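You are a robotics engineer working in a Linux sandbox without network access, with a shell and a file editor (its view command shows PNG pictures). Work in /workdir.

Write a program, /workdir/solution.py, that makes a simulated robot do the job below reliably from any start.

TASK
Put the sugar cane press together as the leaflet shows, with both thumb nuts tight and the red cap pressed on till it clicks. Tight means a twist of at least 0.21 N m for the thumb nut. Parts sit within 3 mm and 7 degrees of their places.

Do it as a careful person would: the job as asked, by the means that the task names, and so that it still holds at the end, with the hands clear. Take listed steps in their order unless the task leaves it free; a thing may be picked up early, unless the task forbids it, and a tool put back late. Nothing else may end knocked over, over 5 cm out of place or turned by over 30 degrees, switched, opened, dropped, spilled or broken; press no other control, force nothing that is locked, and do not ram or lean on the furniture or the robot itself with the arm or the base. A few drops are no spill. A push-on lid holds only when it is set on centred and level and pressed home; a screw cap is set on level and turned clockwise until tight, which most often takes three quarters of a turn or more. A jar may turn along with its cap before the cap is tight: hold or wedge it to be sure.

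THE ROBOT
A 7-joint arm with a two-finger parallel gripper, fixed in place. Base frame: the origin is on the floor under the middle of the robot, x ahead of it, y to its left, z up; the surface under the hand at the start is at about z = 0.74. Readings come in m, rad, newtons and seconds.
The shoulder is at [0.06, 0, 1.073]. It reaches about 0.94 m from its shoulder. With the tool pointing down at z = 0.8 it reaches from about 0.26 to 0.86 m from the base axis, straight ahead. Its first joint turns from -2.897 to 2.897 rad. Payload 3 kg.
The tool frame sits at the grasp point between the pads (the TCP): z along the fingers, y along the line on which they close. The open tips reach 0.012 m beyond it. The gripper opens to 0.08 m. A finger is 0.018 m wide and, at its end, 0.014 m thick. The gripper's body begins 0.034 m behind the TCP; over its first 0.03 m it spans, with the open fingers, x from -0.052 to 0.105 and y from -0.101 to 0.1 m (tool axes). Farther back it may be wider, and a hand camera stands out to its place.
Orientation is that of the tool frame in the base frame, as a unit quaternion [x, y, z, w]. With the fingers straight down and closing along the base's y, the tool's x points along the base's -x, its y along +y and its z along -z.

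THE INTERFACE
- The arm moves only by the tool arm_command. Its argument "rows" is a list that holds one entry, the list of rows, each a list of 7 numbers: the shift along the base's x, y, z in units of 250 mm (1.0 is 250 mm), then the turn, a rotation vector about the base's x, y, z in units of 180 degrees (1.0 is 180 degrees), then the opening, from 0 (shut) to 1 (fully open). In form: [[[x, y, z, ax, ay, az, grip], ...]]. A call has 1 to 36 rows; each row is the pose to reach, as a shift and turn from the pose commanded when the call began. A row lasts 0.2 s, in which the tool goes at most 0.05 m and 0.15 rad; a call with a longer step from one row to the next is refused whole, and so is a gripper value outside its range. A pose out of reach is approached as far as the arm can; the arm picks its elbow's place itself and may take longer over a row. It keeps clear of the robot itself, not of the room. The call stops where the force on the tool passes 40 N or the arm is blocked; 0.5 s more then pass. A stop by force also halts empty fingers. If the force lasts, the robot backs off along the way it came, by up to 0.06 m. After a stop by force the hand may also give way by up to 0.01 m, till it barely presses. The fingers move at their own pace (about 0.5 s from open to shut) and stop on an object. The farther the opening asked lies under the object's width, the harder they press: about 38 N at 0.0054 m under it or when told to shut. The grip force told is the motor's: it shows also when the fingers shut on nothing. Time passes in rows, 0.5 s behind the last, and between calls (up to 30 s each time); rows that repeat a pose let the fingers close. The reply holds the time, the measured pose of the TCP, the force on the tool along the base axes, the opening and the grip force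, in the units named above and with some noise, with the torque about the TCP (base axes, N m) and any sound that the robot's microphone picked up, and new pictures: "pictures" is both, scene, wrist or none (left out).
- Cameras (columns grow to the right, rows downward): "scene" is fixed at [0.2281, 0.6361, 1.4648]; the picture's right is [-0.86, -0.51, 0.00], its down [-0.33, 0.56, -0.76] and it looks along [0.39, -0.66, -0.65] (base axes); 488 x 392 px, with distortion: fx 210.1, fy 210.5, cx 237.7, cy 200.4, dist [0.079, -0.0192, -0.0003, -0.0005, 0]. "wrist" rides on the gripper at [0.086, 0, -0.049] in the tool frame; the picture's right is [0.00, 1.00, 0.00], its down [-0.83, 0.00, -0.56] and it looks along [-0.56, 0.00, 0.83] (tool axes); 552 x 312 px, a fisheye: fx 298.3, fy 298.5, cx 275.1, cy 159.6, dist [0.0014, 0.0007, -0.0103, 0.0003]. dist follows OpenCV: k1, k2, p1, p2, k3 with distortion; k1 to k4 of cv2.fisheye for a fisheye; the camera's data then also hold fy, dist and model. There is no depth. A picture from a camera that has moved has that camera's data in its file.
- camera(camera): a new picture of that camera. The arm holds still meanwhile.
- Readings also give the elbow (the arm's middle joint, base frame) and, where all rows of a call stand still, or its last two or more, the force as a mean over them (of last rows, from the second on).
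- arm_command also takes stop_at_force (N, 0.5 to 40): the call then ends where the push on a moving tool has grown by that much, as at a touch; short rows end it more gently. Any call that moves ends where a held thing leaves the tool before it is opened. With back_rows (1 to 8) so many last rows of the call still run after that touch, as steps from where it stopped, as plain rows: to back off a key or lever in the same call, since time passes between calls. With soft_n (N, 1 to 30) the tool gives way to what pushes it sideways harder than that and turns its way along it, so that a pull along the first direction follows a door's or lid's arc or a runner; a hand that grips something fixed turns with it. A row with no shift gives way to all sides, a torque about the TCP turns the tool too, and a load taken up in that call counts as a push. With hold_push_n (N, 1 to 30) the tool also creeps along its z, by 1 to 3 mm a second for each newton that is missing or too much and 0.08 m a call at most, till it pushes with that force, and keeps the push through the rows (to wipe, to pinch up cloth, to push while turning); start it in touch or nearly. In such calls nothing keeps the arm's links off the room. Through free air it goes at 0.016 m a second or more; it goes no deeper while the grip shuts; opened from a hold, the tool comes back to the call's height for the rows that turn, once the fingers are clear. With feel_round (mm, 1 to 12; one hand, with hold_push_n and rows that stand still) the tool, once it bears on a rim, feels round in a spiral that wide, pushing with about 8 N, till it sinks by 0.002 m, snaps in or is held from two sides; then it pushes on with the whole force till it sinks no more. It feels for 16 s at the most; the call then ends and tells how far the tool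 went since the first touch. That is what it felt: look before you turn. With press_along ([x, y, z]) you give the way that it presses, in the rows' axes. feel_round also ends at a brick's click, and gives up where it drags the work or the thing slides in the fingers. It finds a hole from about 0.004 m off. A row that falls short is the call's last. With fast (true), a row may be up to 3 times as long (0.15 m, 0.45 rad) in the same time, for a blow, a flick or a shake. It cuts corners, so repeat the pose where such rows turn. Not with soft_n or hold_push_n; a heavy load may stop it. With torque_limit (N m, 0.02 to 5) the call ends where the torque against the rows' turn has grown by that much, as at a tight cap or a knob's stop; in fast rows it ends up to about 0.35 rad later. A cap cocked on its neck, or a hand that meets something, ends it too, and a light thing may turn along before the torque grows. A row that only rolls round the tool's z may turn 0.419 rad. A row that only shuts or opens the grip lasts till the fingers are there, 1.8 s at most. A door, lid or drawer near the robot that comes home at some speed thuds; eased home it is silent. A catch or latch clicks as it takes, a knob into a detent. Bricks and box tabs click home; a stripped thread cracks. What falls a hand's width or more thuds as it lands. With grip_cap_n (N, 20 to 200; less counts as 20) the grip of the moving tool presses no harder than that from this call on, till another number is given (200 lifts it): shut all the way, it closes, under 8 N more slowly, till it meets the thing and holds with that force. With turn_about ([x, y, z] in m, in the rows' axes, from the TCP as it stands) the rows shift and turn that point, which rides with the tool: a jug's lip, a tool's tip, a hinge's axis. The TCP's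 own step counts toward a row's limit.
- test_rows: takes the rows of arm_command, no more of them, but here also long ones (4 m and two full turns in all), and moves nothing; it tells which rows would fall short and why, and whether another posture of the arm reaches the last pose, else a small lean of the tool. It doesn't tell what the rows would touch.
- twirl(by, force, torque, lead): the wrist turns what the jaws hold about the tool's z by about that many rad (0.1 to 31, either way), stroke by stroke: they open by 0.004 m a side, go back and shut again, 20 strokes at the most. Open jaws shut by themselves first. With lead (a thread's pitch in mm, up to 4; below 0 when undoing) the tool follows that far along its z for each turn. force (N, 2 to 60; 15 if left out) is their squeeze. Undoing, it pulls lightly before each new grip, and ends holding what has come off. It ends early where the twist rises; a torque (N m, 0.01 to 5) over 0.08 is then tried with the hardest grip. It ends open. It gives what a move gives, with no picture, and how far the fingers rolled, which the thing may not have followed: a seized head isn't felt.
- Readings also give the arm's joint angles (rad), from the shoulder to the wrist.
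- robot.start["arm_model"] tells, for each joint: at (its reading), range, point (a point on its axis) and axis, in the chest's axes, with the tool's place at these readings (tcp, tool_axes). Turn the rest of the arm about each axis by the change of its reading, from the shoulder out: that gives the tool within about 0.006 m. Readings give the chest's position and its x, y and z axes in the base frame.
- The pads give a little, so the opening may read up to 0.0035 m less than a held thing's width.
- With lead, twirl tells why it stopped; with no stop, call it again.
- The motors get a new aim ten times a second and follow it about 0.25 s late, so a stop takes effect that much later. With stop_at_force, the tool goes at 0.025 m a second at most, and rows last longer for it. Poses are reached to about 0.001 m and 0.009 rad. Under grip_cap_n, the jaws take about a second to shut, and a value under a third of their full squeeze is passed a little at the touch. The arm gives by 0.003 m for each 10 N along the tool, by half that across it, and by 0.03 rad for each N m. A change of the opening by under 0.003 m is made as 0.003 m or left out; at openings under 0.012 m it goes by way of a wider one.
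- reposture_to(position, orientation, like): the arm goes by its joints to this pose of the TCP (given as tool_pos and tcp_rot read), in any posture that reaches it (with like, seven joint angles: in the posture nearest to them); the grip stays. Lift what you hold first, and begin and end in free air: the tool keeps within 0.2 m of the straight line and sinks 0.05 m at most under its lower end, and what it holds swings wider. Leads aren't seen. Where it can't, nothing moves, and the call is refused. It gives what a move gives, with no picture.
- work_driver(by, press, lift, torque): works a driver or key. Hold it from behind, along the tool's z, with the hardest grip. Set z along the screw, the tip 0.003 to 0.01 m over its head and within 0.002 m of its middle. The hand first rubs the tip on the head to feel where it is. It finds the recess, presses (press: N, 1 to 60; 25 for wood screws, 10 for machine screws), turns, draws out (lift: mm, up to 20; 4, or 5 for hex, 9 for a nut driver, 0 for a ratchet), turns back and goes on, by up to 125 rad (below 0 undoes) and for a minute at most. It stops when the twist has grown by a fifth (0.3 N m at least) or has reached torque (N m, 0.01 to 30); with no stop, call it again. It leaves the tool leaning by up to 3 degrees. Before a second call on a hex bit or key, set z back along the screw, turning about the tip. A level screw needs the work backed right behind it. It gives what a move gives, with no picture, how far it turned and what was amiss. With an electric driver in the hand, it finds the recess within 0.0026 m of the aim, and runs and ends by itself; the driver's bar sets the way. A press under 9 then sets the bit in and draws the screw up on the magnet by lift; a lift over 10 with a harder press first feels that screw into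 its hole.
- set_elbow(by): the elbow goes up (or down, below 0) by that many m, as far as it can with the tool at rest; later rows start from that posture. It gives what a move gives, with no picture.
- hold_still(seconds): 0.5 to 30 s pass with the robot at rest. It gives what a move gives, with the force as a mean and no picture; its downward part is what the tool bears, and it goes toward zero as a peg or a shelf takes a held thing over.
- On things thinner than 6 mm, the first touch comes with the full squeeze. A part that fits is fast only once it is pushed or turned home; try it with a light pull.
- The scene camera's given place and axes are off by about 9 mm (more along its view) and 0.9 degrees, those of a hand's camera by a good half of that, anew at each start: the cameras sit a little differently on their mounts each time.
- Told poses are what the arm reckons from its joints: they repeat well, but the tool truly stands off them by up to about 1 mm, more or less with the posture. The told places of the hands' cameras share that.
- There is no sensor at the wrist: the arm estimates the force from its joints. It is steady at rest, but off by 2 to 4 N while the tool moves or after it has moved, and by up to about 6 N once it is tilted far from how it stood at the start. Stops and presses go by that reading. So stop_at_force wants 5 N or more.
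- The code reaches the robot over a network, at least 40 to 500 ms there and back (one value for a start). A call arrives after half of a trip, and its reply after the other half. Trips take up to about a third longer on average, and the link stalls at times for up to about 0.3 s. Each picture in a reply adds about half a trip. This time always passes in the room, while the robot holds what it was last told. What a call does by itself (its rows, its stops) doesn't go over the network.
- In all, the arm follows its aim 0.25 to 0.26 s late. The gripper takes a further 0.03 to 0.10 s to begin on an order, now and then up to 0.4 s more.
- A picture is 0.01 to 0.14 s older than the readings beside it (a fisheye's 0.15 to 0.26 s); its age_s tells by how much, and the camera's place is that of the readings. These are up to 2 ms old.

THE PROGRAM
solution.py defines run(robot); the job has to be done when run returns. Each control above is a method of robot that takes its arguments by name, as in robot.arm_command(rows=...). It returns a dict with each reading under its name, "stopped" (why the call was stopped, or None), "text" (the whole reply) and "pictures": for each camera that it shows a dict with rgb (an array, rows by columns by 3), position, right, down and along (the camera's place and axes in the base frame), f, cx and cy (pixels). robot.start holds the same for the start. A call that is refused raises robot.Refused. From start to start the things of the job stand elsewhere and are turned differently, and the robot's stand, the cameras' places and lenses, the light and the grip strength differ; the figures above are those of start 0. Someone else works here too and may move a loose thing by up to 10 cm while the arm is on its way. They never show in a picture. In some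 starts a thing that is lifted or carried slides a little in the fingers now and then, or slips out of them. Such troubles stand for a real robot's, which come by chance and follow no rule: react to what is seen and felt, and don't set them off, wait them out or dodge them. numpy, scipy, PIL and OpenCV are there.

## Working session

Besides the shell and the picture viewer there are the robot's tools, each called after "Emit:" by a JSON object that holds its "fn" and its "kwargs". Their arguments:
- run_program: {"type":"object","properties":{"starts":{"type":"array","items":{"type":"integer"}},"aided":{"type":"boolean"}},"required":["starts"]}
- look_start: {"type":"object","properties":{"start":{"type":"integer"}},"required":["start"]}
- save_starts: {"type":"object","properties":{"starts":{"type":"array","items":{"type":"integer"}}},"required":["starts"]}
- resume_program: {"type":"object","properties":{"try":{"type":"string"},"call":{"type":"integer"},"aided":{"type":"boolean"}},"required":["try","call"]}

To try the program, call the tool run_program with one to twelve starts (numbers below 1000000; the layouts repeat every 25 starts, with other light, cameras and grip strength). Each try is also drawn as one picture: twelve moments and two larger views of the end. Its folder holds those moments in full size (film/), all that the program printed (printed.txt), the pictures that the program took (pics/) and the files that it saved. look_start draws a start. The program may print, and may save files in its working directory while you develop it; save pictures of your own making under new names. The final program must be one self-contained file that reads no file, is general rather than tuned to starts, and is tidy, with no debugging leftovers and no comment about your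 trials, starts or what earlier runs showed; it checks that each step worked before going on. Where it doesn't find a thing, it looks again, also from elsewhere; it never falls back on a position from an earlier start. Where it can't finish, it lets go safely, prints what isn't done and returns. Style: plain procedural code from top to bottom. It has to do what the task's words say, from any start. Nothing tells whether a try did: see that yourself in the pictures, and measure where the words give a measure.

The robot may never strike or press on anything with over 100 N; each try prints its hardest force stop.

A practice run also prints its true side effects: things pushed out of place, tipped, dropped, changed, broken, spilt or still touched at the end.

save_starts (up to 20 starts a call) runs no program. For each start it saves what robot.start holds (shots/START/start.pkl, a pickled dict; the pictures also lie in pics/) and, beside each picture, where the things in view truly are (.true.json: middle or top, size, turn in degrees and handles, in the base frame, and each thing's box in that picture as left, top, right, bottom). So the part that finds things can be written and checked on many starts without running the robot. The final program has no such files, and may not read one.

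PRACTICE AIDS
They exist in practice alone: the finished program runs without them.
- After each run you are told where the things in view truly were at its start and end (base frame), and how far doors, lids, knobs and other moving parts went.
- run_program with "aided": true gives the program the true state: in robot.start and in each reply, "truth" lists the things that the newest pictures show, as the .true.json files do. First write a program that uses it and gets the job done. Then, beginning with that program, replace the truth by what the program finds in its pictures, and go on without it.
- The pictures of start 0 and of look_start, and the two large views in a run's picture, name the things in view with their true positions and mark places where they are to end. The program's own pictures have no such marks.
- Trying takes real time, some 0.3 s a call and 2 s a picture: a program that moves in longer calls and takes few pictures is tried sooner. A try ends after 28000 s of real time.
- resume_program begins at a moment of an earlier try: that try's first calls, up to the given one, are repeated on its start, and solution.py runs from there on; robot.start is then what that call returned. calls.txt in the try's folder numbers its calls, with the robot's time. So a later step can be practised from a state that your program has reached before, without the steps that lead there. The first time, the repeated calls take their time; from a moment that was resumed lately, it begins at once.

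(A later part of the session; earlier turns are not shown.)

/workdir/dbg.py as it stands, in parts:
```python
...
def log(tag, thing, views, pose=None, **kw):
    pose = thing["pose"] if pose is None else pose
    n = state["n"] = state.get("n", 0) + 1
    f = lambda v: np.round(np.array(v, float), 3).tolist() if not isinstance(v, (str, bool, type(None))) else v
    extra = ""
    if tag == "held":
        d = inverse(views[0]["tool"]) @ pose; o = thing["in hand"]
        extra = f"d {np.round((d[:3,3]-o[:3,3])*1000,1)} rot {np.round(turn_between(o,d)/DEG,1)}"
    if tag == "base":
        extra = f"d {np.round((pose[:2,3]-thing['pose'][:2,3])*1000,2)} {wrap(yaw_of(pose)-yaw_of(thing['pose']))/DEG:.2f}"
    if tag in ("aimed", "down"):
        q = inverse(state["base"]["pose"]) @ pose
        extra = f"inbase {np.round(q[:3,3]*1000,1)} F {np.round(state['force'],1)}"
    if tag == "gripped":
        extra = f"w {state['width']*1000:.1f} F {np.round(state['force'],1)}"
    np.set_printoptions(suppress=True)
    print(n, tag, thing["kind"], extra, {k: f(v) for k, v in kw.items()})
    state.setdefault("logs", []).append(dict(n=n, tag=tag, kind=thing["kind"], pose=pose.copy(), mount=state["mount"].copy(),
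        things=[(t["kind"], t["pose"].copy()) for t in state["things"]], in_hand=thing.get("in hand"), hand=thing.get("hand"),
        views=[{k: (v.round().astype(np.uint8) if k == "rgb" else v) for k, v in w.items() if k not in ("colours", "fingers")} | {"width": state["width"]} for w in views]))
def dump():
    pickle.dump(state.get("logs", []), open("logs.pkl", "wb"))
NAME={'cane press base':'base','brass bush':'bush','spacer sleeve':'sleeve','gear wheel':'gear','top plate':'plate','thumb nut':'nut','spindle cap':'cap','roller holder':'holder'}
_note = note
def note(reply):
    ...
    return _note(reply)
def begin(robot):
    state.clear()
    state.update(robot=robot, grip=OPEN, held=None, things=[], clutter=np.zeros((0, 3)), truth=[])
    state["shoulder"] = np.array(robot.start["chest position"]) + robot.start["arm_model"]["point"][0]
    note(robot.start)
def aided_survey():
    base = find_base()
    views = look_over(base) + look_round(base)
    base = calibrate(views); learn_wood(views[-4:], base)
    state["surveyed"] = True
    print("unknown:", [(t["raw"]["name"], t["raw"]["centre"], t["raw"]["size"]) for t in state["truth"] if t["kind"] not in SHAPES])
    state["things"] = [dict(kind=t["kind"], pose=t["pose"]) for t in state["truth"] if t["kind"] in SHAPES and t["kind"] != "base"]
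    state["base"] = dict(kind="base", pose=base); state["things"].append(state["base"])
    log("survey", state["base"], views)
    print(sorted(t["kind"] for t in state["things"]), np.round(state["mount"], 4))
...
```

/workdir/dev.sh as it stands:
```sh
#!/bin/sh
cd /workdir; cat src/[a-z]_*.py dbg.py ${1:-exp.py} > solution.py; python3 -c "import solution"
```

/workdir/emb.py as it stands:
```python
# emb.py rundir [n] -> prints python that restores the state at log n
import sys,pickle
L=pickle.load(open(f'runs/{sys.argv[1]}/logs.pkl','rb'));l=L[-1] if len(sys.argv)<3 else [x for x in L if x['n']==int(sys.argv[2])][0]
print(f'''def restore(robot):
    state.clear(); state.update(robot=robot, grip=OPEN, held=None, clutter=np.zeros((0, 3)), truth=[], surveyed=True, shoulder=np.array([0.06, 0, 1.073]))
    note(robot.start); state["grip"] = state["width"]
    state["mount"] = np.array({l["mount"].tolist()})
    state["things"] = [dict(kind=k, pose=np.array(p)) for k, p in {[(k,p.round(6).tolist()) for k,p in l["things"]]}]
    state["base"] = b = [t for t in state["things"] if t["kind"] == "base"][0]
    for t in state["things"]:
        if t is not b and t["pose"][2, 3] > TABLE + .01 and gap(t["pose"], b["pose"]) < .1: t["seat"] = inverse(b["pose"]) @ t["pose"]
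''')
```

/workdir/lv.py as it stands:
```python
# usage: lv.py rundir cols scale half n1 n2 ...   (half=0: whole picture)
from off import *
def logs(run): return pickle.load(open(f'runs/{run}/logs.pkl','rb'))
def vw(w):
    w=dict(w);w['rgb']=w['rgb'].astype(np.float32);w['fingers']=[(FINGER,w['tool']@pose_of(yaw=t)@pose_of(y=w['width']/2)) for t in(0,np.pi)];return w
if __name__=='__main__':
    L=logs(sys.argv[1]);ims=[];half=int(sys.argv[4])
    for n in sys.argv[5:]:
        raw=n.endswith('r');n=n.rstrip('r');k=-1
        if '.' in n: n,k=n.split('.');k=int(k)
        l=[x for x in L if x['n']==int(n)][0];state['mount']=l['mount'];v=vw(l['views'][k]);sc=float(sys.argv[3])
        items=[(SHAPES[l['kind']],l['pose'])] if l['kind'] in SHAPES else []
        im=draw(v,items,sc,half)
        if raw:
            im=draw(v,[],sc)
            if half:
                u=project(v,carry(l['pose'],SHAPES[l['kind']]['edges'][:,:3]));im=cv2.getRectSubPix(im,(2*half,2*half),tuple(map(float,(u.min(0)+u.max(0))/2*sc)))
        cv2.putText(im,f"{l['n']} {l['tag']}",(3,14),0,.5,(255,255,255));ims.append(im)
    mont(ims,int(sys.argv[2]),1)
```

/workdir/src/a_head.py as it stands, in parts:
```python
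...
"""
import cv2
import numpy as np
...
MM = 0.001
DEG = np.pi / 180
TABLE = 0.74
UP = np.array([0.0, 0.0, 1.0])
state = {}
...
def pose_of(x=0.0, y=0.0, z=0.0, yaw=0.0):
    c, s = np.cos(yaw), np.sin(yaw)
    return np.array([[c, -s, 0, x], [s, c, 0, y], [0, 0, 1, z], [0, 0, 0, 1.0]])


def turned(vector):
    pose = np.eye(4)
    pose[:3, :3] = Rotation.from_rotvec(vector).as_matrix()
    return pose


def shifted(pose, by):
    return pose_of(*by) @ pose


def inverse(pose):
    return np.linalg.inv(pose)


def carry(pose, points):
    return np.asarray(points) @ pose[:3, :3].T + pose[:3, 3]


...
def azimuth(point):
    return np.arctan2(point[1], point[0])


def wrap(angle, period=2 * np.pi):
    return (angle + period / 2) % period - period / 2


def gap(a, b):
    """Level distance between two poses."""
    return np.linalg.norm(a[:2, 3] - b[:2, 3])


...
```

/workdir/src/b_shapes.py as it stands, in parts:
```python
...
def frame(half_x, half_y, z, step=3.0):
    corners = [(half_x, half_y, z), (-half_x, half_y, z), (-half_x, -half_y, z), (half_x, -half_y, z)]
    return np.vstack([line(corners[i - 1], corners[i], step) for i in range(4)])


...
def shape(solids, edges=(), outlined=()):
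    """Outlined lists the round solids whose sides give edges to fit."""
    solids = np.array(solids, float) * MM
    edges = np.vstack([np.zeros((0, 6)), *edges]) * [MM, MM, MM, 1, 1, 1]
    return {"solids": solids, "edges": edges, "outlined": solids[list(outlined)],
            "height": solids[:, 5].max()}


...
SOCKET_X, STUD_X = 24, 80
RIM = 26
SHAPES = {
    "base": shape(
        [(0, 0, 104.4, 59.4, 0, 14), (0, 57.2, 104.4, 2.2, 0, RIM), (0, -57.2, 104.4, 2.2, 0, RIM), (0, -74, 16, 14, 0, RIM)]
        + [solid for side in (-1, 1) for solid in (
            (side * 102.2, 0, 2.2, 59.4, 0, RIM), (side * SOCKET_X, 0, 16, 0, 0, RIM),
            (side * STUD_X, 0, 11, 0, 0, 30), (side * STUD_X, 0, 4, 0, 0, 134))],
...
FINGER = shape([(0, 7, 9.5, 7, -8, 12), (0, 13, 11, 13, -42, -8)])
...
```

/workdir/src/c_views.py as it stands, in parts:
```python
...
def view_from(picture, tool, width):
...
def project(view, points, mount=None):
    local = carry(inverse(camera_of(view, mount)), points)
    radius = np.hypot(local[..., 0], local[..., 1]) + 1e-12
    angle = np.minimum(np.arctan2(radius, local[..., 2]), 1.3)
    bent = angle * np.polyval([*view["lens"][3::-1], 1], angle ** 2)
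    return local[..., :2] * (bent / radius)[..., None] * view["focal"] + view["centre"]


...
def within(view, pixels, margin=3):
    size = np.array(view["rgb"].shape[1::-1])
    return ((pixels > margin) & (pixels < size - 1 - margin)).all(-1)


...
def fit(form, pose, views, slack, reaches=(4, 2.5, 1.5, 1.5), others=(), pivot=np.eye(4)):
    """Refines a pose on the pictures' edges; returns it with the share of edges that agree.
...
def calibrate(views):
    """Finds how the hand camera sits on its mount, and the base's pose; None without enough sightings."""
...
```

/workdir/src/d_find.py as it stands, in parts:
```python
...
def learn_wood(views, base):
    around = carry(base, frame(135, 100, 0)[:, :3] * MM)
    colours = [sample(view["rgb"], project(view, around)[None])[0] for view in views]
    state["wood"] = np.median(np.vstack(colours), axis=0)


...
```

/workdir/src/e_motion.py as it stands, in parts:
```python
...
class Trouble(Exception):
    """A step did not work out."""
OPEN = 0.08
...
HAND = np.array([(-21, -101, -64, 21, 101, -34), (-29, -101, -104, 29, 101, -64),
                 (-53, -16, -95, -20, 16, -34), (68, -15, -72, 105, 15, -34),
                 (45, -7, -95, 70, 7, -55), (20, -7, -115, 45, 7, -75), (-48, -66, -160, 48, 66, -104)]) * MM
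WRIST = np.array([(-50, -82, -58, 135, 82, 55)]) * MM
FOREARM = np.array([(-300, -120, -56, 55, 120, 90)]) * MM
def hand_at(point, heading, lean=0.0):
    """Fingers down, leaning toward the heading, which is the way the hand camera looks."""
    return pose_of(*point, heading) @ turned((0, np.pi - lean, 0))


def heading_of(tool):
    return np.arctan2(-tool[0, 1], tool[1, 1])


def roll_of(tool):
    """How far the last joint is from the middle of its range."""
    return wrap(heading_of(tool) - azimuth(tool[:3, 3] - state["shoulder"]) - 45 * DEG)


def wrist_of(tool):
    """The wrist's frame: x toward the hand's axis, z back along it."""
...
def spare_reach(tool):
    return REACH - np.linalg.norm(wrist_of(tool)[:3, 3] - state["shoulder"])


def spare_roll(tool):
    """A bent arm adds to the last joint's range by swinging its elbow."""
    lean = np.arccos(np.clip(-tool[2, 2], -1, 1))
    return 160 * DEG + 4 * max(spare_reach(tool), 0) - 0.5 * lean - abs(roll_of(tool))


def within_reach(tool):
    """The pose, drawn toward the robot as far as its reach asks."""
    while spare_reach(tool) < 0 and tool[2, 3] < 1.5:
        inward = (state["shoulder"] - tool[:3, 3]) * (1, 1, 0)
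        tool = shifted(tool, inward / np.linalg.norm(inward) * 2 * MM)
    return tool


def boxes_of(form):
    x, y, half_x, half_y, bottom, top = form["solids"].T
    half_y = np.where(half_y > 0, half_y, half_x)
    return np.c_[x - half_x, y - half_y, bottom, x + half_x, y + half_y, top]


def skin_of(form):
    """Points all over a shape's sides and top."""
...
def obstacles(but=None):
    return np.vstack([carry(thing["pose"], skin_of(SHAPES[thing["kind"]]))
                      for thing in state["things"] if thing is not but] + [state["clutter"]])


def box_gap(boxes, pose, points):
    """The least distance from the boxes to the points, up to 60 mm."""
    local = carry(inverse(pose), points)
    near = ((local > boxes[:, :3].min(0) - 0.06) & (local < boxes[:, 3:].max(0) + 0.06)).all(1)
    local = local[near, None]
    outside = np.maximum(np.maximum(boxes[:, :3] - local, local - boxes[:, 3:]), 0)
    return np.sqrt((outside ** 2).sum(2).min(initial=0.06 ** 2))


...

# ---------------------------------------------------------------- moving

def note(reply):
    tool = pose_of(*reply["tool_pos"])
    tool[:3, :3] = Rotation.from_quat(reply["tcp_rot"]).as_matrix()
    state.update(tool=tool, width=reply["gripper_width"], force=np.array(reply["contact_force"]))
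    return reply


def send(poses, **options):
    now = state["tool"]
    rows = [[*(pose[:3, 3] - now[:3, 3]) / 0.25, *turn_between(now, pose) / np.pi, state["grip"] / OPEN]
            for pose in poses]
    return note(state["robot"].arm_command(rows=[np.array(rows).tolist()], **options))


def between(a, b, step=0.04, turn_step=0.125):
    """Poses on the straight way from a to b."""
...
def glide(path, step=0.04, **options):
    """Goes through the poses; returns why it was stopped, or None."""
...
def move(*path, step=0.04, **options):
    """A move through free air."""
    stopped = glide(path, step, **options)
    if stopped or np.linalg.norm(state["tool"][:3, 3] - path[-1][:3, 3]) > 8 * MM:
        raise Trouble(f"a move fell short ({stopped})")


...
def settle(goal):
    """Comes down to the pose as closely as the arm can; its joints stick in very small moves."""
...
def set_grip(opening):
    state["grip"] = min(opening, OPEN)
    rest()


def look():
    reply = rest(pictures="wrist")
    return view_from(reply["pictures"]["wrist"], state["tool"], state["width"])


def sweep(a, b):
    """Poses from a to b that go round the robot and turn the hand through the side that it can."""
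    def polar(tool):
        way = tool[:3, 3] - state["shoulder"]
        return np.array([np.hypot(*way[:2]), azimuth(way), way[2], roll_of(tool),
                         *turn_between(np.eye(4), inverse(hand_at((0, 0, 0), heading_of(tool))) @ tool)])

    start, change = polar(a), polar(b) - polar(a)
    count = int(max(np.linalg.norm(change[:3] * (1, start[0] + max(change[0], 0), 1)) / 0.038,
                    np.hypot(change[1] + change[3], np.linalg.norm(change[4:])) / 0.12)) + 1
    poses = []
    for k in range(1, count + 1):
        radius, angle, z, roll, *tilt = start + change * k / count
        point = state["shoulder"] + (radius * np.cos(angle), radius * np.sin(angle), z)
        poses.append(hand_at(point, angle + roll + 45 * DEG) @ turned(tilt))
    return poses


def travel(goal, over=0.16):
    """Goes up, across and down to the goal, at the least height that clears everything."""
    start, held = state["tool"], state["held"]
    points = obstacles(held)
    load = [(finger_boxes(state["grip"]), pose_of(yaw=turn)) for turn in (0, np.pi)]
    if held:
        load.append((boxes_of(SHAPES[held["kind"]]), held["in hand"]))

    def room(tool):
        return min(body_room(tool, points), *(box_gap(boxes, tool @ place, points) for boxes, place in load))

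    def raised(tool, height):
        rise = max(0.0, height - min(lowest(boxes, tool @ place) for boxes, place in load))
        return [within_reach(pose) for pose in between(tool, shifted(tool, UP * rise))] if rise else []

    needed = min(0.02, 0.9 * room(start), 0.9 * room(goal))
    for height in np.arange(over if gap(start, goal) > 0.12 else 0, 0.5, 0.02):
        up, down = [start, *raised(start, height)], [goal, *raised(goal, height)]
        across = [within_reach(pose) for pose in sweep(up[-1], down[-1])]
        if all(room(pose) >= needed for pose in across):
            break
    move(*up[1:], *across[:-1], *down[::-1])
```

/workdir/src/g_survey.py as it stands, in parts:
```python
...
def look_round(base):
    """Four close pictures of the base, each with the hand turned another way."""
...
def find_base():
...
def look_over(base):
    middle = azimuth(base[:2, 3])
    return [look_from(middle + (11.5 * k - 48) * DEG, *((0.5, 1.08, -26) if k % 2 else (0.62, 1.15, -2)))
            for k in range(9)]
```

```bash
cd /workdir; python3 - <<'E'
p='src/e_motion.py';t=open(p).read()
a=t.index('def box_gap');b=t.index('# ---------------------------------------------------------------- moving')
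t=t[:a]+'''def box_gaps(boxes, pose, points):
    """The distances from the boxes, taken 3 mm wider, to the points within 50 mm and to the bench."""
    least, most = boxes[:, :3] - (3 * MM, 3 * MM, 0), boxes[:, 3:] + (3 * MM, 3 * MM, 0)
    local = carry(inverse(pose), points)
    local = local[((local > least.min(0) - 0.05) & (local < most.max(0) + 0.05)).all(1), None]
    outside = np.maximum(np.maximum(least - local, local - most), 0)
    return np.r_[np.linalg.norm(outside, axis=2).min(1), lowest(boxes, pose)]


def lowest(boxes, pose):
    """The height of the boxes' lowest corner over the bench."""
    return pose[2, 3] - TABLE + np.minimum(boxes[:, :3] * pose[2, :3], boxes[:, 3:] * pose[2, :3]).sum(1).min()


def finger_boxes(opening):
    boxes = boxes_of(FINGER) + np.array([0, opening / 2, 0] * 2)
    return np.vstack([boxes, boxes[:, [0, 4, 2, 3, 1, 5]] * [1, -1, 1, 1, -1, 1]])


def body_gaps(tool, points):
    """The gaps round the hand's body, the wrist and the forearm."""
    wrist = wrist_of(tool)
    way = wrist[:3, 3] - state["shoulder"]
    forearm = pose_of(*wrist[:3, 3], azimuth(way)) @ turned((0, -np.arcsin(way[2] / np.linalg.norm(way)), 0))
    return np.concatenate([box_gaps(boxes, pose, points)
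                           for boxes, pose in ((HAND, tool), (WRIST, wrist), (FOREARM, forearm))])


def load():
    """The boxes of the fingers and of what they hold, each with its place in the tool's frame."""
    held = state["held"]
    return [(finger_boxes(max(state["grip"], state["width"])), np.eye(4))] + (
        [(boxes_of(SHAPES[held["kind"]]), held["in hand"])] if held else [])


def room_at(tool, points):
    return min(body_gaps(tool, points).min(), *(box_gaps(boxes, tool @ place, points).min() for boxes, place in load()))


def in_the_clear(tool):
    """The pose, raised and drawn in as far as the things round it ask."""
    points, tool = obstacles(state["held"]), within_reach(tool)
    while room_at(tool, points) < 0.015 and tool[2, 3] < 1.25:
        tool = within_reach(shifted(tool, UP * 0.015))
    return tool


'''+t[b:]
a=t.index('def travel')
t=t[:a]+'''def travel(goal, over=0.16):
    """Goes up, across and down to the goal, at the least height that clears everything."""
    start, points = state["tool"], obstacles(state["held"])

    def raised(tool, height):
        rise = height - min(lowest(boxes, tool @ place) for boxes, place in load())
        return [within_reach(pose) for pose in between(tool, shifted(tool, UP * rise))] if rise > 0 else []

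    needed = min(0.017, 0.9 * room_at(start, points), 0.9 * room_at(goal, points))
    for height in np.arange(over if gap(start, goal) > 0.12 else 0, 0.5, 0.02):
        up, down = [start, *raised(start, height)], [goal, *raised(goal, height)]
        across = [within_reach(pose) for pose in sweep(up[-1], down[-1])]
        if all(room_at(pose, points) >= needed for pose in across):
            break
    move(*up[1:], *across[:-1], *down[::-1])
'''
t=t.replace('''    start, change = polar(a), polar(b) - polar(a)
''','''    start, end = polar(a), polar(b)
    if abs(start[3]) > 140 * DEG:
        start[3] += 2 * np.pi * round((state["roll"] - start[3]) / (2 * np.pi))
    if abs(end[3]) > 172 * DEG:
        end[3] = start[3] + wrap(end[3] - start[3]) if abs(start[3]) > 90 * DEG else end[3]
    change = end - start
''')
t=t.replace('''force=np.array(reply["contact_force"]))''','''force=np.array(reply["contact_force"]),
                 roll=state["mid roll"] - reply["joint angles"][6])''')
open(p,'w').write(t)
t=open('dbg.py').read()
t=t.replace('''    note(robot.start)
''','''    state["mid roll"] = np.mean(robot.start["arm_model"]["range"][6])
    note(robot.start)
''')
open('dbg.py','w').write(t)
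t=open('emb.py').read()
t=t.replace('    note(robot.start);','    state["mid roll"] = -0.785; note(robot.start);')
open('emb.py','w').write(t)
E
cat > src/f_handle.py <<'E'

# ---------------------------------------------------------------- choosing a grip
# In millimetres and degrees. Width: between the pads. Pads: the height of their middle on the part,
# for an upright and for a leaning hand. Turns: the hand's headings to the part. Alike: the turn
# after which the part fits its seat again. Shifts: places along the part.

ROUND = range(0, 360, 10)
SQUARE = range(0, 360, 90)
GRIPS = {
    "bush": dict(width=28, pads=(19.5, 15), turns=ROUND, alike=10),
    "short roller": dict(width=8, pads=(104, 106), turns=SQUARE, alike=90),
    "drive roller": dict(width=8, pads=(111, 122), turns=SQUARE, alike=90),
    "sleeve": dict(width=22, pads=(69.5, 62), turns=ROUND, alike=10),
    "plate": dict(width=40, pads=(10.3, 14), turns=(0, 180), alike=180, shifts=(0, -15, 15, -40, 40)),
    "nut": dict(width=30, pads=(10.8, 14), turns=ROUND, alike=10),
    "gear": dict(width=24, pads=(22, 25), turns=ROUND, alike=90),
    "crank": dict(width=24, pads=(10.3, 14), turns=(0, -12, 12, -24, 24), alike=360),
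    "cap": dict(width=22, pads=(10.3, 14), turns=ROUND, alike=10),
}
LEANS = (0, 15, -15, 25, -25, 35, -35, 45, -45, 52, -52)
PAD = 3.4 * MM
MARGIN = 7 * MM


def strain(tool, opening, others, own):
    """How awkward a pose is, by what is near the hand and by the arm's limits; infinite where it won't do."""
    reach, roll = spare_reach(tool), spare_roll(tool)
    if min(reach, roll) < 0:
        return np.inf
    gaps = np.r_[box_gaps(finger_boxes(opening), tool, others), body_gaps(tool, np.vstack([others, own]))]
    if gaps.min() < 0.9 * MM:
        return np.inf
    return (np.log1p(np.exp(-gaps / (5 * MM)).sum()) + 2 * np.exp(-gaps.min() / (2 * MM))
            + 3 * np.exp(-reach / 0.012) + np.exp(-roll / 0.2) + (abs(roll_of(tool)) / np.pi) ** 4)


def plan_grip(thing, seat, leans, alike):
    """The best way to take the part to the seat: the tool in the part's frame and the seat as turned, or None."""
    grip, skin, others = GRIPS[thing["kind"]], skin_of(SHAPES[thing["kind"]]), obstacles(thing)
    width, known = grip["width"] * MM, {}

    def rate(part, hand, opening):
        key = (np.round(part @ hand, 4) + 0.0).tobytes()
        if key not in known:
            known[key] = strain(part @ hand, opening, others, carry(part, skin))
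        return known[key]

    best = (np.inf, None)
    for lean, shift, turn in product(leans, grip.get("shifts", (0,)), grip["turns"]):
        hand = hand_at((shift * MM, 0, grip["pads"][lean != 0] * MM), turn * DEG, lean * DEG) @ pose_of(z=-PAD)
        tool = thing["pose"] @ hand
        if tool[2, 2] > -0.55 or abs(tool[2, 1]) > 0.1:
            continue
        tool = shifted(tool, UP * max(0, 1.3 * MM - lowest(finger_boxes(width), tool)))
        hand = inverse(thing["pose"]) @ tool
        take = rate(thing["pose"], hand, width + 2 * MARGIN) + abs(shift) / 8 + abs(lean) / 25 + 3 * (1 + tool[2, 2])
        for spin in range(0, 360, alike) if take < best[0] else ():
            place = seat @ pose_of(yaw=spin * DEG)
            total = take + rate(place, hand, width + MARGIN)
            if total < best[0]:
                best = (total, (hand, place))
    return best[1]


def free_spot(thing):
    """A place on the bench with room round it, in easy reach and near the thing."""
    points = obstacles(thing)[:, :2]
    middle = azimuth(state["base"]["pose"][:2, 3])
    spots = [pose_of(radius * np.cos(angle), radius * np.sin(angle), TABLE)
             for radius in np.arange(0.54, 0.79, 0.02) for angle in middle + np.arange(-40, 41, 2) * DEG]
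    wanted = 0.07 + np.abs(boxes_of(SHAPES[thing["kind"]])[:, [0, 3]]).max()

    def merit(spot):
        room = min(wanted, np.linalg.norm(points - spot[:2, 3], axis=1).min(), bench_round(spot[:2, 3]))
        return room - 0.1 * gap(spot, thing["pose"])

    return max(spots, key=merit)


# ---------------------------------------------------------------- picking up

def neighbours(thing):
    return [(SHAPES[other["kind"]], other["pose"]) for other in state["things"]
            if other is not thing and other["kind"] != "leaflet" and gap(other["pose"], thing["pose"]) < 0.3]


def middle_of(thing):
    boxes = boxes_of(SHAPES[thing["kind"]])
    return carry(thing["pose"], (boxes[:, :3].min(0) + boxes[:, 3:].max(0)) / 2)


def look_at(point, heading, distance, lean=0.0):
    """A picture with the point in its middle, or from as near to that as the arm can go."""
    tool = hand_at((0, 0, 0), heading, lean)
    tool = shifted(tool, point - carry(tool @ state["camera"], (0, 0, distance)))
    travel(in_the_clear(tool))
    return look()


def pick(thing, hand):
    """Looks at the part twice on the way down, grips it and lifts it."""
    form, width = SHAPES[thing["kind"]], GRIPS[thing["kind"]]["width"] * MM
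    state["grip"] = OPEN
    goal = thing["pose"] @ hand
    over = carry(thing["pose"], skin_of(form))[:, 2].max() - TABLE - lowest(finger_boxes(width), goal)
    if thing["kind"] == "crank":
        over = 0.02
    travel(in_the_clear(shifted(goal, UP * (over + 0.025))))
    thing["views"].append(look())
    refine(thing, thing["views"])
    goal = thing["pose"] @ hand
    state["grip"] = width + 2 * MARGIN
    settle(shifted(goal, UP * (over + 0.006)))
    move(goal, step=0.01, stop_at_force=8)
    settle(goal)
    set_grip(0)
    view = look()
    log("gripped", thing, [view])
    if abs(state["width"] + 0.7 * MM - width) > 2 * MM:
        raise Trouble(f"the {thing['kind']} is not between the pads")
    in_hand = inverse(state["tool"]) @ thing["pose"]
    pivot = hand @ pose_of(z=PAD)
    thing["pivot"] = pose_of(*pivot[:3, 3], heading_of(pivot))
    in_hand[1, 3] -= (in_hand @ thing["pivot"])[1, 3]
    if len(GRIPS[thing["kind"]]["turns"]) <= 4:
        in_hand = in_hand @ pose_of(yaw=heading_of(inverse(in_hand)) - heading_of(hand))
    spin = 0.05 * (thing["kind"] in ("gear", "crank"))
    pose, _ = fit(form, view["tool"] @ in_hand, [view], (0, MM, 0, 0, 0, spin), pivot=thing["pivot"])
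    thing["in hand"] = inverse(view["tool"]) @ pose
    thing["seen"], _ = fit_in_hand(thing, view, thing["in hand"])
    state["held"] = thing
    move(within_reach(shifted(state["tool"], UP * 0.02)), step=0.01)


def fit_in_hand(thing, view, in_hand):
    spin = 0.02 * (thing["kind"] in ("gear", "crank"))
    pose, agree = fit(SHAPES[thing["kind"]], view["tool"] @ in_hand, [view],
                      (0.5 * MM, 0.2 * MM, 2 * MM, 0, 0.02, spin), (5, 3, 2, 1.5), pivot=thing["pivot"])
    return inverse(view["tool"]) @ pose, agree


def measure_held(view):
    """Follows a slide of the part in the fingers since it was gripped."""
    thing = state["held"]
    if state["width"] < GRIPS[thing["kind"]]["width"] * MM - 3.5 * MM:
        raise Trouble(f"the {thing['kind']} has left the fingers")
    seen, agree = fit_in_hand(thing, view, thing["seen"])
    points = SHAPES[thing["kind"]]["edges"][:, :3]
    before, after = [project(view, carry(view["tool"] @ pose, points)) for pose in (thing["seen"], seen)]
    slide = np.linalg.norm(after - before, axis=1)[within(view, before)].mean()
    log("held", thing, [view], pose=view["tool"] @ seen, agree=agree, slide=slide)
    if slide > 1.5:
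        thing["in hand"] = seen @ inverse(thing["seen"]) @ thing["in hand"]
        thing["seen"] = seen
    thing["pose"] = view["tool"] @ thing["in hand"]


def let_go(thing, pose):
    set_grip(state["width"] + MARGIN + 2 * MM)
    state["held"], thing["pose"] = None, pose
    clear = carry(pose, skin_of(SHAPES[thing["kind"]]))[:, 2].max() - state["tool"][2, 3] + 0.03
    move(within_reach(shifted(state["tool"], UP * max(clear, 0.05))), step=0.015)


def put_down(thing, place):
    travel(within_reach(shifted(place @ inverse(thing["in hand"]), UP * 0.03)), over=0.03)
    measure_held(look())
    goal = place @ inverse(thing["in hand"])
    settle(shifted(goal, UP * 0.012))
    glide([shifted(goal, -UP * 4 * MM)], step=0.004, stop_at_force=5)
    let_go(thing, place)


def fetch(thing, seat):
    """Gets the part into the hand, held so that it can go into its seat; returns the seat as turned."""
    alike = GRIPS[thing["kind"]]["alike"]
    leans = LEANS if "roller" in thing["kind"] else (0,)
    for _ in range(3):
        inspect(thing, plan_grip(thing, state["base"]["pose"] @ seat, leans, alike))
        plan = plan_grip(thing, state["base"]["pose"] @ seat, leans, alike)
        if plan:
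            pick(thing, plan[0])
            return inverse(state["base"]["pose"]) @ plan[1]
        plan = plan_grip(thing, free_spot(thing), LEANS, 10)
        if not plan:
            break
        pick(thing, plan[0])
        put_down(thing, plan[1])
    raise Trouble(f"there is no way to take the {thing['kind']}")


def inspect(thing, plan):
    """A first close look at a part, with the hand turned as it is likely to take it."""
    point = middle_of(thing)
    heading = heading_of(thing["pose"] @ plan[0]) if plan else azimuth(point)
    far = np.hypot(*point[:2]) > 0.83
    state["grip"] = OPEN
    thing["views"] = [look_at(point, azimuth(point) if far else heading, 0.19 + 0.8 * (point[2] - TABLE))]
    refine(thing, thing["views"])


def refine(thing, views):
    upright = thing["pose"][2, 2] > 0.9
    spin = 0.2 * (GRIPS[thing["kind"]]["alike"] > 10 or not upright)
    pivot = inverse(thing["pose"]) @ pose_of(*middle_of(thing))
    thing["pose"], agree = fit(SHAPES[thing["kind"]], thing["pose"], views, (10 * MM, 10 * MM, 0.05 * MM, 0, 0, spin),
                               (6, 4, 2.5, 1.5, 1.5), neighbours(thing), pivot)
    log("located", thing, views[-1:], agree=agree)
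    if agree < 0.4:
        raise Trouble(f"the {thing['kind']} is not where it was")
E
cat > src/h_build.py <<'E'

# ---------------------------------------------------------------- the steps of the leaflet
# Each: the part, its seat in the base's frame (x, z, turn), and the height where it first meets the press.

STEPS = [
    ("bush", -SOCKET_X, 17, 0, RIM), ("bush", SOCKET_X, 17, 0, RIM),
    ("short roller", -SOCKET_X, 22, 0, 38), ("drive roller", SOCKET_X, 22, 15, 38),
    ("sleeve", -STUD_X, 30, 0, 134), ("sleeve", STUD_X, 30, 0, 134),
    ("plate", 0, 102, 0, 164),
    ("nut", -STUD_X, 121, 0, 134), ("nut", STUD_X, 121, 0, 134),
    ("gear", -SOCKET_X, 114, 0, 138), ("gear", SOCKET_X, 114, 15, 164),
    ("crank", SOCKET_X, 138, -75, 164),
    ("cap", SOCKET_X, 154, 0, 164),
]


def measure_base(views):
    base = state["base"]
    pose, agree = fit(SHAPES["base"], base["pose"], views, (MM, MM, 0, 0, 0, 0.01), others=neighbours(base))
    log("base", base, views, pose=pose, agree=agree)
    if agree > 0.5:
        base["pose"] = pose
    for thing in state["things"]:
        if "seat" in thing:
            thing["pose"] = base["pose"] @ thing["seat"]


def height_of(thing):
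    return (state["tool"] @ thing["in hand"])[2, 3] - TABLE


def insert(thing, seat, entry):
    """Lowers the held part into its seat, feeling for the way in where it does not go at once."""
    def tool_at(z):
        return state["base"]["pose"] @ shifted(seat, UP * (z - seat[2, 3])) @ inverse(thing["in hand"])

    travel(tool_at(entry + 0.02))
    view = look()
    measure_held(view)
    measure_base([view])
    settle(tool_at(entry + 0.005))
    log("aimed", thing, [], pose=state["tool"] @ thing["in hand"])
    for attempt in range(4):
        glide([shifted(state["tool"], UP * (seat[2, 3] - 4 * MM - height_of(thing)))], step=0.01, stop_at_force=8)
        log("down", thing, [look()], pose=state["tool"] @ thing["in hand"])
        if height_of(thing) < seat[2, 3] + 2.5 * MM or thing["kind"] == "cap":
            return
        reply = send([state["tool"]] * 3, hold_push_n=8, feel_round=4)
        print(reply["stopped"], {k: v for k, v in reply.items() if k not in BASEKEYS})
    raise Trouble(f"the {thing['kind']} does not go in")


def screw_down(thing, seat):
    def over_nut(z, heading):
        settle(hand_at(carry(state["base"]["pose"], (seat[0, 3], 0, z)), heading))

    rolled = 0
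    for turns in range(9):
        reply = note(state["robot"].twirl(by=9.0, force=30, torque=0.26, lead=1.25))
        state["held"], state["grip"] = None, state["width"]
        rolled += reply["fingers rolled"]
        print("twirl", round(rolled, 1), reply["stopped"], round(state["tool"][2, 3] - TABLE, 4))
        if state["width"] < 0.03:
            raise Trouble("the nut has left the stud")
        if reply["stopped"] and rolled > 25:
            break
        over_nut(135.5 * MM, heading_of(state["tool"]))
    over_nut(133.5 * MM, heading_of(state["tool"]) + max(0, 0.5 - state["roll"]) / 2)
    set_grip(0)
    print([send([state["tool"] @ pose_of(yaw=0.12)])["torque"][2] for k in range(8)])
    seat[2, 3] = 114 * MM


def press_cap(thing):
    for force in (15, 25, 35):
        reply = send([shifted(state["tool"], -UP * 0.004 * k) for k in range(1, 5)], stop_at_force=force)
        extra = {k: v for k, v in reply.items() if k not in BASEKEYS}
        print("press", force, round(height_of(thing) * 1000, 1), state["force"], extra)


def do_step(kind, x, z, turn, entry):
    thing = min((thing for thing in state["things"] if thing["kind"] == kind and "seat" not in thing),
                key=lambda thing: np.hypot(*thing["pose"][:2, 3]))
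    seat = fetch(thing, pose_of(x * MM, 0, z * MM, turn * DEG))
    insert(thing, seat, entry * MM)
    if kind == "nut":
        screw_down(thing, seat)
    if kind == "cap":
        press_cap(thing)
    thing["seat"] = seat
    let_go(thing, state["base"]["pose"] @ seat)
    log("left", thing, [look()])
E
sed -i 's/^import cv2$/from itertools import product\n\nimport cv2/' src/a_head.py
python3 - <<'E'
t=open('/workdir/dbg.py').read()
t=t.replace('''o = thing["in hand"]''','''o = thing["seen"]''')
t=t.replace('''    note(robot.start)
''','''    note(robot.start)
    state["camera"] = inverse(state["tool"]) @ view_from(robot.start["pictures"]["wrist"], state["tool"], OPEN)["told"]
''')
a=t.index('_note = note');b=t.index('def begin')
t=t[:a]+'''BASEKEYS = ('stopped','text','t','tool_pos','tcp_rot','contact_force','torque','gripper_width','grasp_force','joint angles','elbow','chest position','chest axes','pictures','truth','mean force',"joints allow a turn about the tool's z of")
_note = note
def note(reply):
    state["t"] = reply.get("t")
    for k, v in reply.items():
        if k not in BASEKEYS and k not in ("arm_model", "fingers rolled", "strokes") and not k.startswith("stopped"): print("  *", k, v)
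    if reply.get("pictures") and not state.get("surveyed"):
      for t in reply.get("truth") or []:
        k = NAME.get(t["name"], t["name"]); k = "leaflet" if "leaflet" in k else k
        P = pose_of(*t["centre"][:2], TABLE, t["yaw"] * DEG)
        if k == "base": P = P @ pose_of(y=.014)
        if k == "crank": P = P @ pose_of(-.041)
        if not any(o["kind"] == k and gap(o["pose"], P) < .015 for o in state["truth"]):
            state["truth"].append(dict(kind=k, pose=P, raw=t))
    return _note(reply)
'''+t[b:]
a=t.index('def aided_survey')
t=t[:a]+'''def bench_round(p): return 1.0
def from_truth(views):
    state["surveyed"] = True
    B = state["base"]; keep = [t for t in state["things"] if "seat" in t] + [B]; clutter = [np.zeros((0, 3))]
    for t in state["truth"]:
        raw = t["raw"]
        if t["kind"] not in SHAPES:
            s = np.array(raw["size"]) * 500; clutter.append(carry(t["pose"], skin_of(shape([(0, 0, s[0], s[1], 0, 2 * s[2])])))); continue
        if t["kind"] == "base" or any(o["kind"] == t["kind"] and gap(o["pose"], t["pose"]) < .006 for o in keep): continue
        P = t["pose"]
        if raw["tilt"] > 3 or abs(raw["foot_top_z"][0] - TABLE) > .003:
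            print("ODD", raw)
            log("odd", dict(kind=t["kind"], pose=P), views, raw=str(raw))
            if "roller" not in t["kind"] or abs(raw["tilt"] - 90) > 3: raise RuntimeError("odd pose")
            f = SHAPES[t["kind"]]; opts = []
            for a in range(0, 360, 15):
                Q = pose_of(*P[:2, 3], TABLE + .022, a * DEG) @ turned((0, np.pi / 2, 0)) @ pose_of(z=-f["height"] / 2)
                opts.append(fit(f, Q, [v for v in views if within(v, project(v, P[:3, 3]), 30)], (.005, .005, 0, 0, 0, .1), (3, 2), pivot=inverse(Q) @ pose_of(*P[:3, 3])))
            P, ag = max(opts, key=lambda o: o[1]); print("lying", ag, azimuth(P[:2, 2]) / DEG)
        keep.append(dict(kind=t["kind"], pose=P))
    state["things"] = keep; state["clutter"] = np.vstack(clutter)
def aided_survey():
    base = find_base()
    views = look_over(base) + look_round(base)
    base = calibrate(views); learn_wood(views[-4:], base)
    state["base"] = dict(kind="base", pose=base)
    from_truth(views)
    log("survey", state["base"], views, count=len(state["things"]), truth=str([t["raw"] for t in state["truth"]]))
def aided_again():
    state["held"] = None; set_grip(min(OPEN, state["width"] + .015))
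    move(within_reach(shifted(state["tool"], UP * max(0.02, 1.03 - state["tool"][2, 3])))); state["grip"] = OPEN
    state["truth"] = []; state["surveyed"] = False
    views = look_over(state["base"]["pose"])
    log("survey", state["base"], views, truth=str([t["raw"] for t in state["truth"]]))
    from_truth(views)
'''
t=t.replace('''{k: f(v) for k, v in kw.items()})''','''{k: f(v) for k, v in kw.items() if k not in ("truth", "raw")})''').replace('dict(n=n, tag=tag,','dict(n=n, tag=tag, kw=kw, t=state.get("t"), tool=state["tool"],').replace('print(n, tag,','print(n, state.get("t"), tag,')
t=t.replace('hand=thing.get("hand"),','seen=thing.get("seen"), pivot=thing.get("pivot"),')
open('/workdir/dbg.py','w').write(t)
E
cat > exp.py <<'E'
def run(robot):
    begin(robot)
    try:
        aided_survey()
        for step in STEPS:
            for attempt in range(3):
                try:
                    do_step(*step); break
                except Trouble as trouble:
                    print("TROUBLE", state["t"], step, trouble, np.round(state["tool"][:3, 3], 3), state["width"])
                    if attempt == 2: return
                    aided_again()
        print("DONE")
    except RuntimeError as e:
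        print("END", e)
    finally:
        dump()
        print("\n" * 1500)
E
./dev.sh
```

```text
(no output)
```

Emit:
{"fn": "run_program", "kwargs": {"starts": [3], "aided": true}}

```text
start 3: the program ran to its end; ended at 297 s after 146 calls; force stops 0; side effects: none; picture: runs/018_start3/film.png
truly, at the start (base frame, m): cane press base middle [0.636, 0.15, 0.807], turned -90.0 degrees; brass bush middle [0.518, 0.221, 0.75], turned -133.0 degrees; short roller middle [0.769, 0.233, 0.798], turned -174.0 degrees; spacer sleeve middle [0.596, 0.482, 0.776], turned -78.0 degrees; gear wheel middle [0.697, -0.27, 0.752], turned 156.0 degrees; brass bush middle [0.661, 0.397, 0.75], turned -7.0 degrees; drive roller middle [0.543, 0.36, 0.811], turned -136.0 degrees; spacer sleeve middle [0.472, 0.391, 0.776], turned 172.0 degrees; gear wheel middle [0.441, 0.185, 0.752], turned -77.0 degrees; top plate middle [0.518, -0.055, 0.746], turned -16.0 degrees; crank middle [0.783, -0.072, 0.771], turned -58.0 degrees; thumb nut middle [0.661, -0.08, 0.747], turned -24.0 degrees; thumb nut middle [0.552, -0.185, 0.747], turned -147.0 degrees; spindle cap middle [0.739, -0.174, 0.748], turned 178.0 degrees
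truly, at the end (base frame, m): cane press base middle [0.636, 0.15, 0.807], turned -90.0 degrees; brass bush middle [0.65, 0.175, 0.767], turned -112.0 degrees; short roller middle [0.65, 0.174, 0.82], turned 90.0 degrees; spacer sleeve middle [0.596, 0.482, 0.776], turned -78.0 degrees; gear wheel middle [0.697, -0.27, 0.752], turned 156.0 degrees; brass bush middle [0.649, 0.126, 0.767], turned -120.0 degrees; drive roller middle [0.649, 0.126, 0.833], turned -72.0 degrees; spacer sleeve middle [0.502, 0.426, 0.751], turned 140.0 degrees; gear wheel middle [0.441, 0.185, 0.752], turned -77.0 degrees; top plate middle [0.518, -0.055, 0.746], turned -16.0 degrees; crank middle [0.783, -0.072, 0.771], turned -58.0 degrees; thumb nut middle [0.661, -0.08, 0.747], turned -24.0 degrees; thumb nut middle [0.552, -0.185, 0.747], turned -147.0 degrees; spindle cap middle [0.739, -0.174, 0.748], turned 178.0 degrees
.9  0. ] {}
  * the tool went since the first touch [-0.0009, -0.0009, -0.0008]
None {'the tool went since the first touch': [-0.0009, -0.0009, -0.0008]}
33 216.7 down drive roller inbase [24.5 -0.6 24.6] F [ 1.5 -1.1 -1.2] {}
  * the tool went since the first touch [-0.0013, -0.0003, -0.0006]
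None {'the tool went since the first touch': [-0.0013, -0.0003, -0.0006]}
34 236.7 down drive roller inbase [23.9 -1.8 24.1] F [ 2.9 -1.3  0.5] {}
35 241.0 left drive roller  {}
36 245.6 located sleeve  {'agree': 0.622}
37 248.6 located sleeve  {'agree': 0.705}
38 256.9 gripped sleeve w 21.3 F [-0.1 -0.9  0.9] {}
TROUBLE 260.0 ('sleeve', -80, 30, 0, 134) a move fell short (stopped in row 4: the held thing left the tool; the commanded pose is now the measured one) [0.472 0.39  0.942] 0.0
39 296.8 survey base  {}
ODD {'name': 'spacer sleeve', 'centre': [0.502, 0.426, 0.751], 'size': [0.022, 0.022, 0.072], 'yaw': 140.0, 'tilt': 90, 'foot_top_z': [0.736, 0.766]}
40 296.8 odd sleeve  {}
END odd pose
```

```bash
cd /workdir; grep -v '^$' runs/018_start3/printed.txt | head -34 | cut -c1-130; python3 lv.py 018_start3 4 5 200 25r 25 17r 17
```

```text
1 56.9 survey base  {'count': 16.0}
2 66.1 located bush  {'agree': 0.749}
3 69.3 located bush  {'agree': 0.725}
4 77.8 gripped bush w 27.0 F [ 0.6 -0.3 -0.4] {}
5 83.8 held bush d [ 0.2 -0.   0. ] rot [-0.  -0.2  0. ] {'agree': 0.602, 'slide': 0.411}
6 83.8 base base d [-0.42  0.2 ] -0.29 {'agree': 0.548}
7 85.3 aimed bush inbase [-24.   -0.3  31. ] F [ 0.1  0.2 -1.3] {}
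8 88.2 down bush inbase [-24.3   0.4  16.8] F [ 0.2 -0.1  1.7] {}
9 92.4 left bush  {}
10 100.6 located bush  {'agree': 0.809}
11 103.7 located bush  {'agree': 0.788}
12 113.5 gripped bush w 27.4 F [ 0.  -0.2  0.6] {}
13 122.8 held bush d [-0.3 -0.9 -0.1] rot [ 0.   0.1 -0. ] {'agree': 0.659, 'slide': 2.635}
14 122.8 base base d [0.03 0.27] 0.16 {'agree': 0.506}
15 124.3 aimed bush inbase [24.4 -0.1 30.7] F [0. 0. 0.] {}
16 127.1 down bush inbase [23.6  0.6 16.9] F [-0.8  0.4  6.4] {}
17 131.9 left bush  {}
18 138.7 located short roller  {'agree': 0.599}
19 141.6 located short roller  {'agree': 0.674}
20 149.0 gripped short roller w 8.0 F [-0.4  0.2 -0.2] {}
21 156.9 held short roller d [ 2.  -0.8  6. ] rot [ 0.   4.2 -0. ] {'agree': 0.587, 'slide': 6.796}
22 156.9 base base d [ 0.47 -0.29] 0.09 {'agree': 0.654}
23 161.3 aimed short roller inbase [-23.8   0.4  42.8] F [ 0.6  0.2 -1.8] {}
24 164.5 down short roller inbase [-24.7   0.4  23.4] F [-0.3  0.4 -1.3] {}
25 168.8 left short roller  {}
26 172.7 located drive roller  {'agree': 0.774}
27 175.9 located drive roller  {'agree': 0.778}
28 185.1 gripped drive roller w 8.0 F [ 0.1 -0.5  0.1] {}
29 191.9 held drive roller d [0.6 0.7 0.4] rot [0. 0. 0.] {'agree': 0.705, 'slide': 2.263}
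30 191.9 base base d [-0.16 -0.  ] -0.00 {'agree': 0.576}
31 193.4 aimed drive roller inbase [23.7 -0.1 43.4] F [-0.6 -0.6 -1.1] {}
32 196.7 down drive roller inbase [23.5 -0.  25.2] F [ 1.1 -0.9  0. ] {}
  * the tool went since the first touch [-0.0009, -0.0009, -0.0008]
None {'the tool went since the first touch': [-0.0009, -0.0009, -0.0008]}
```

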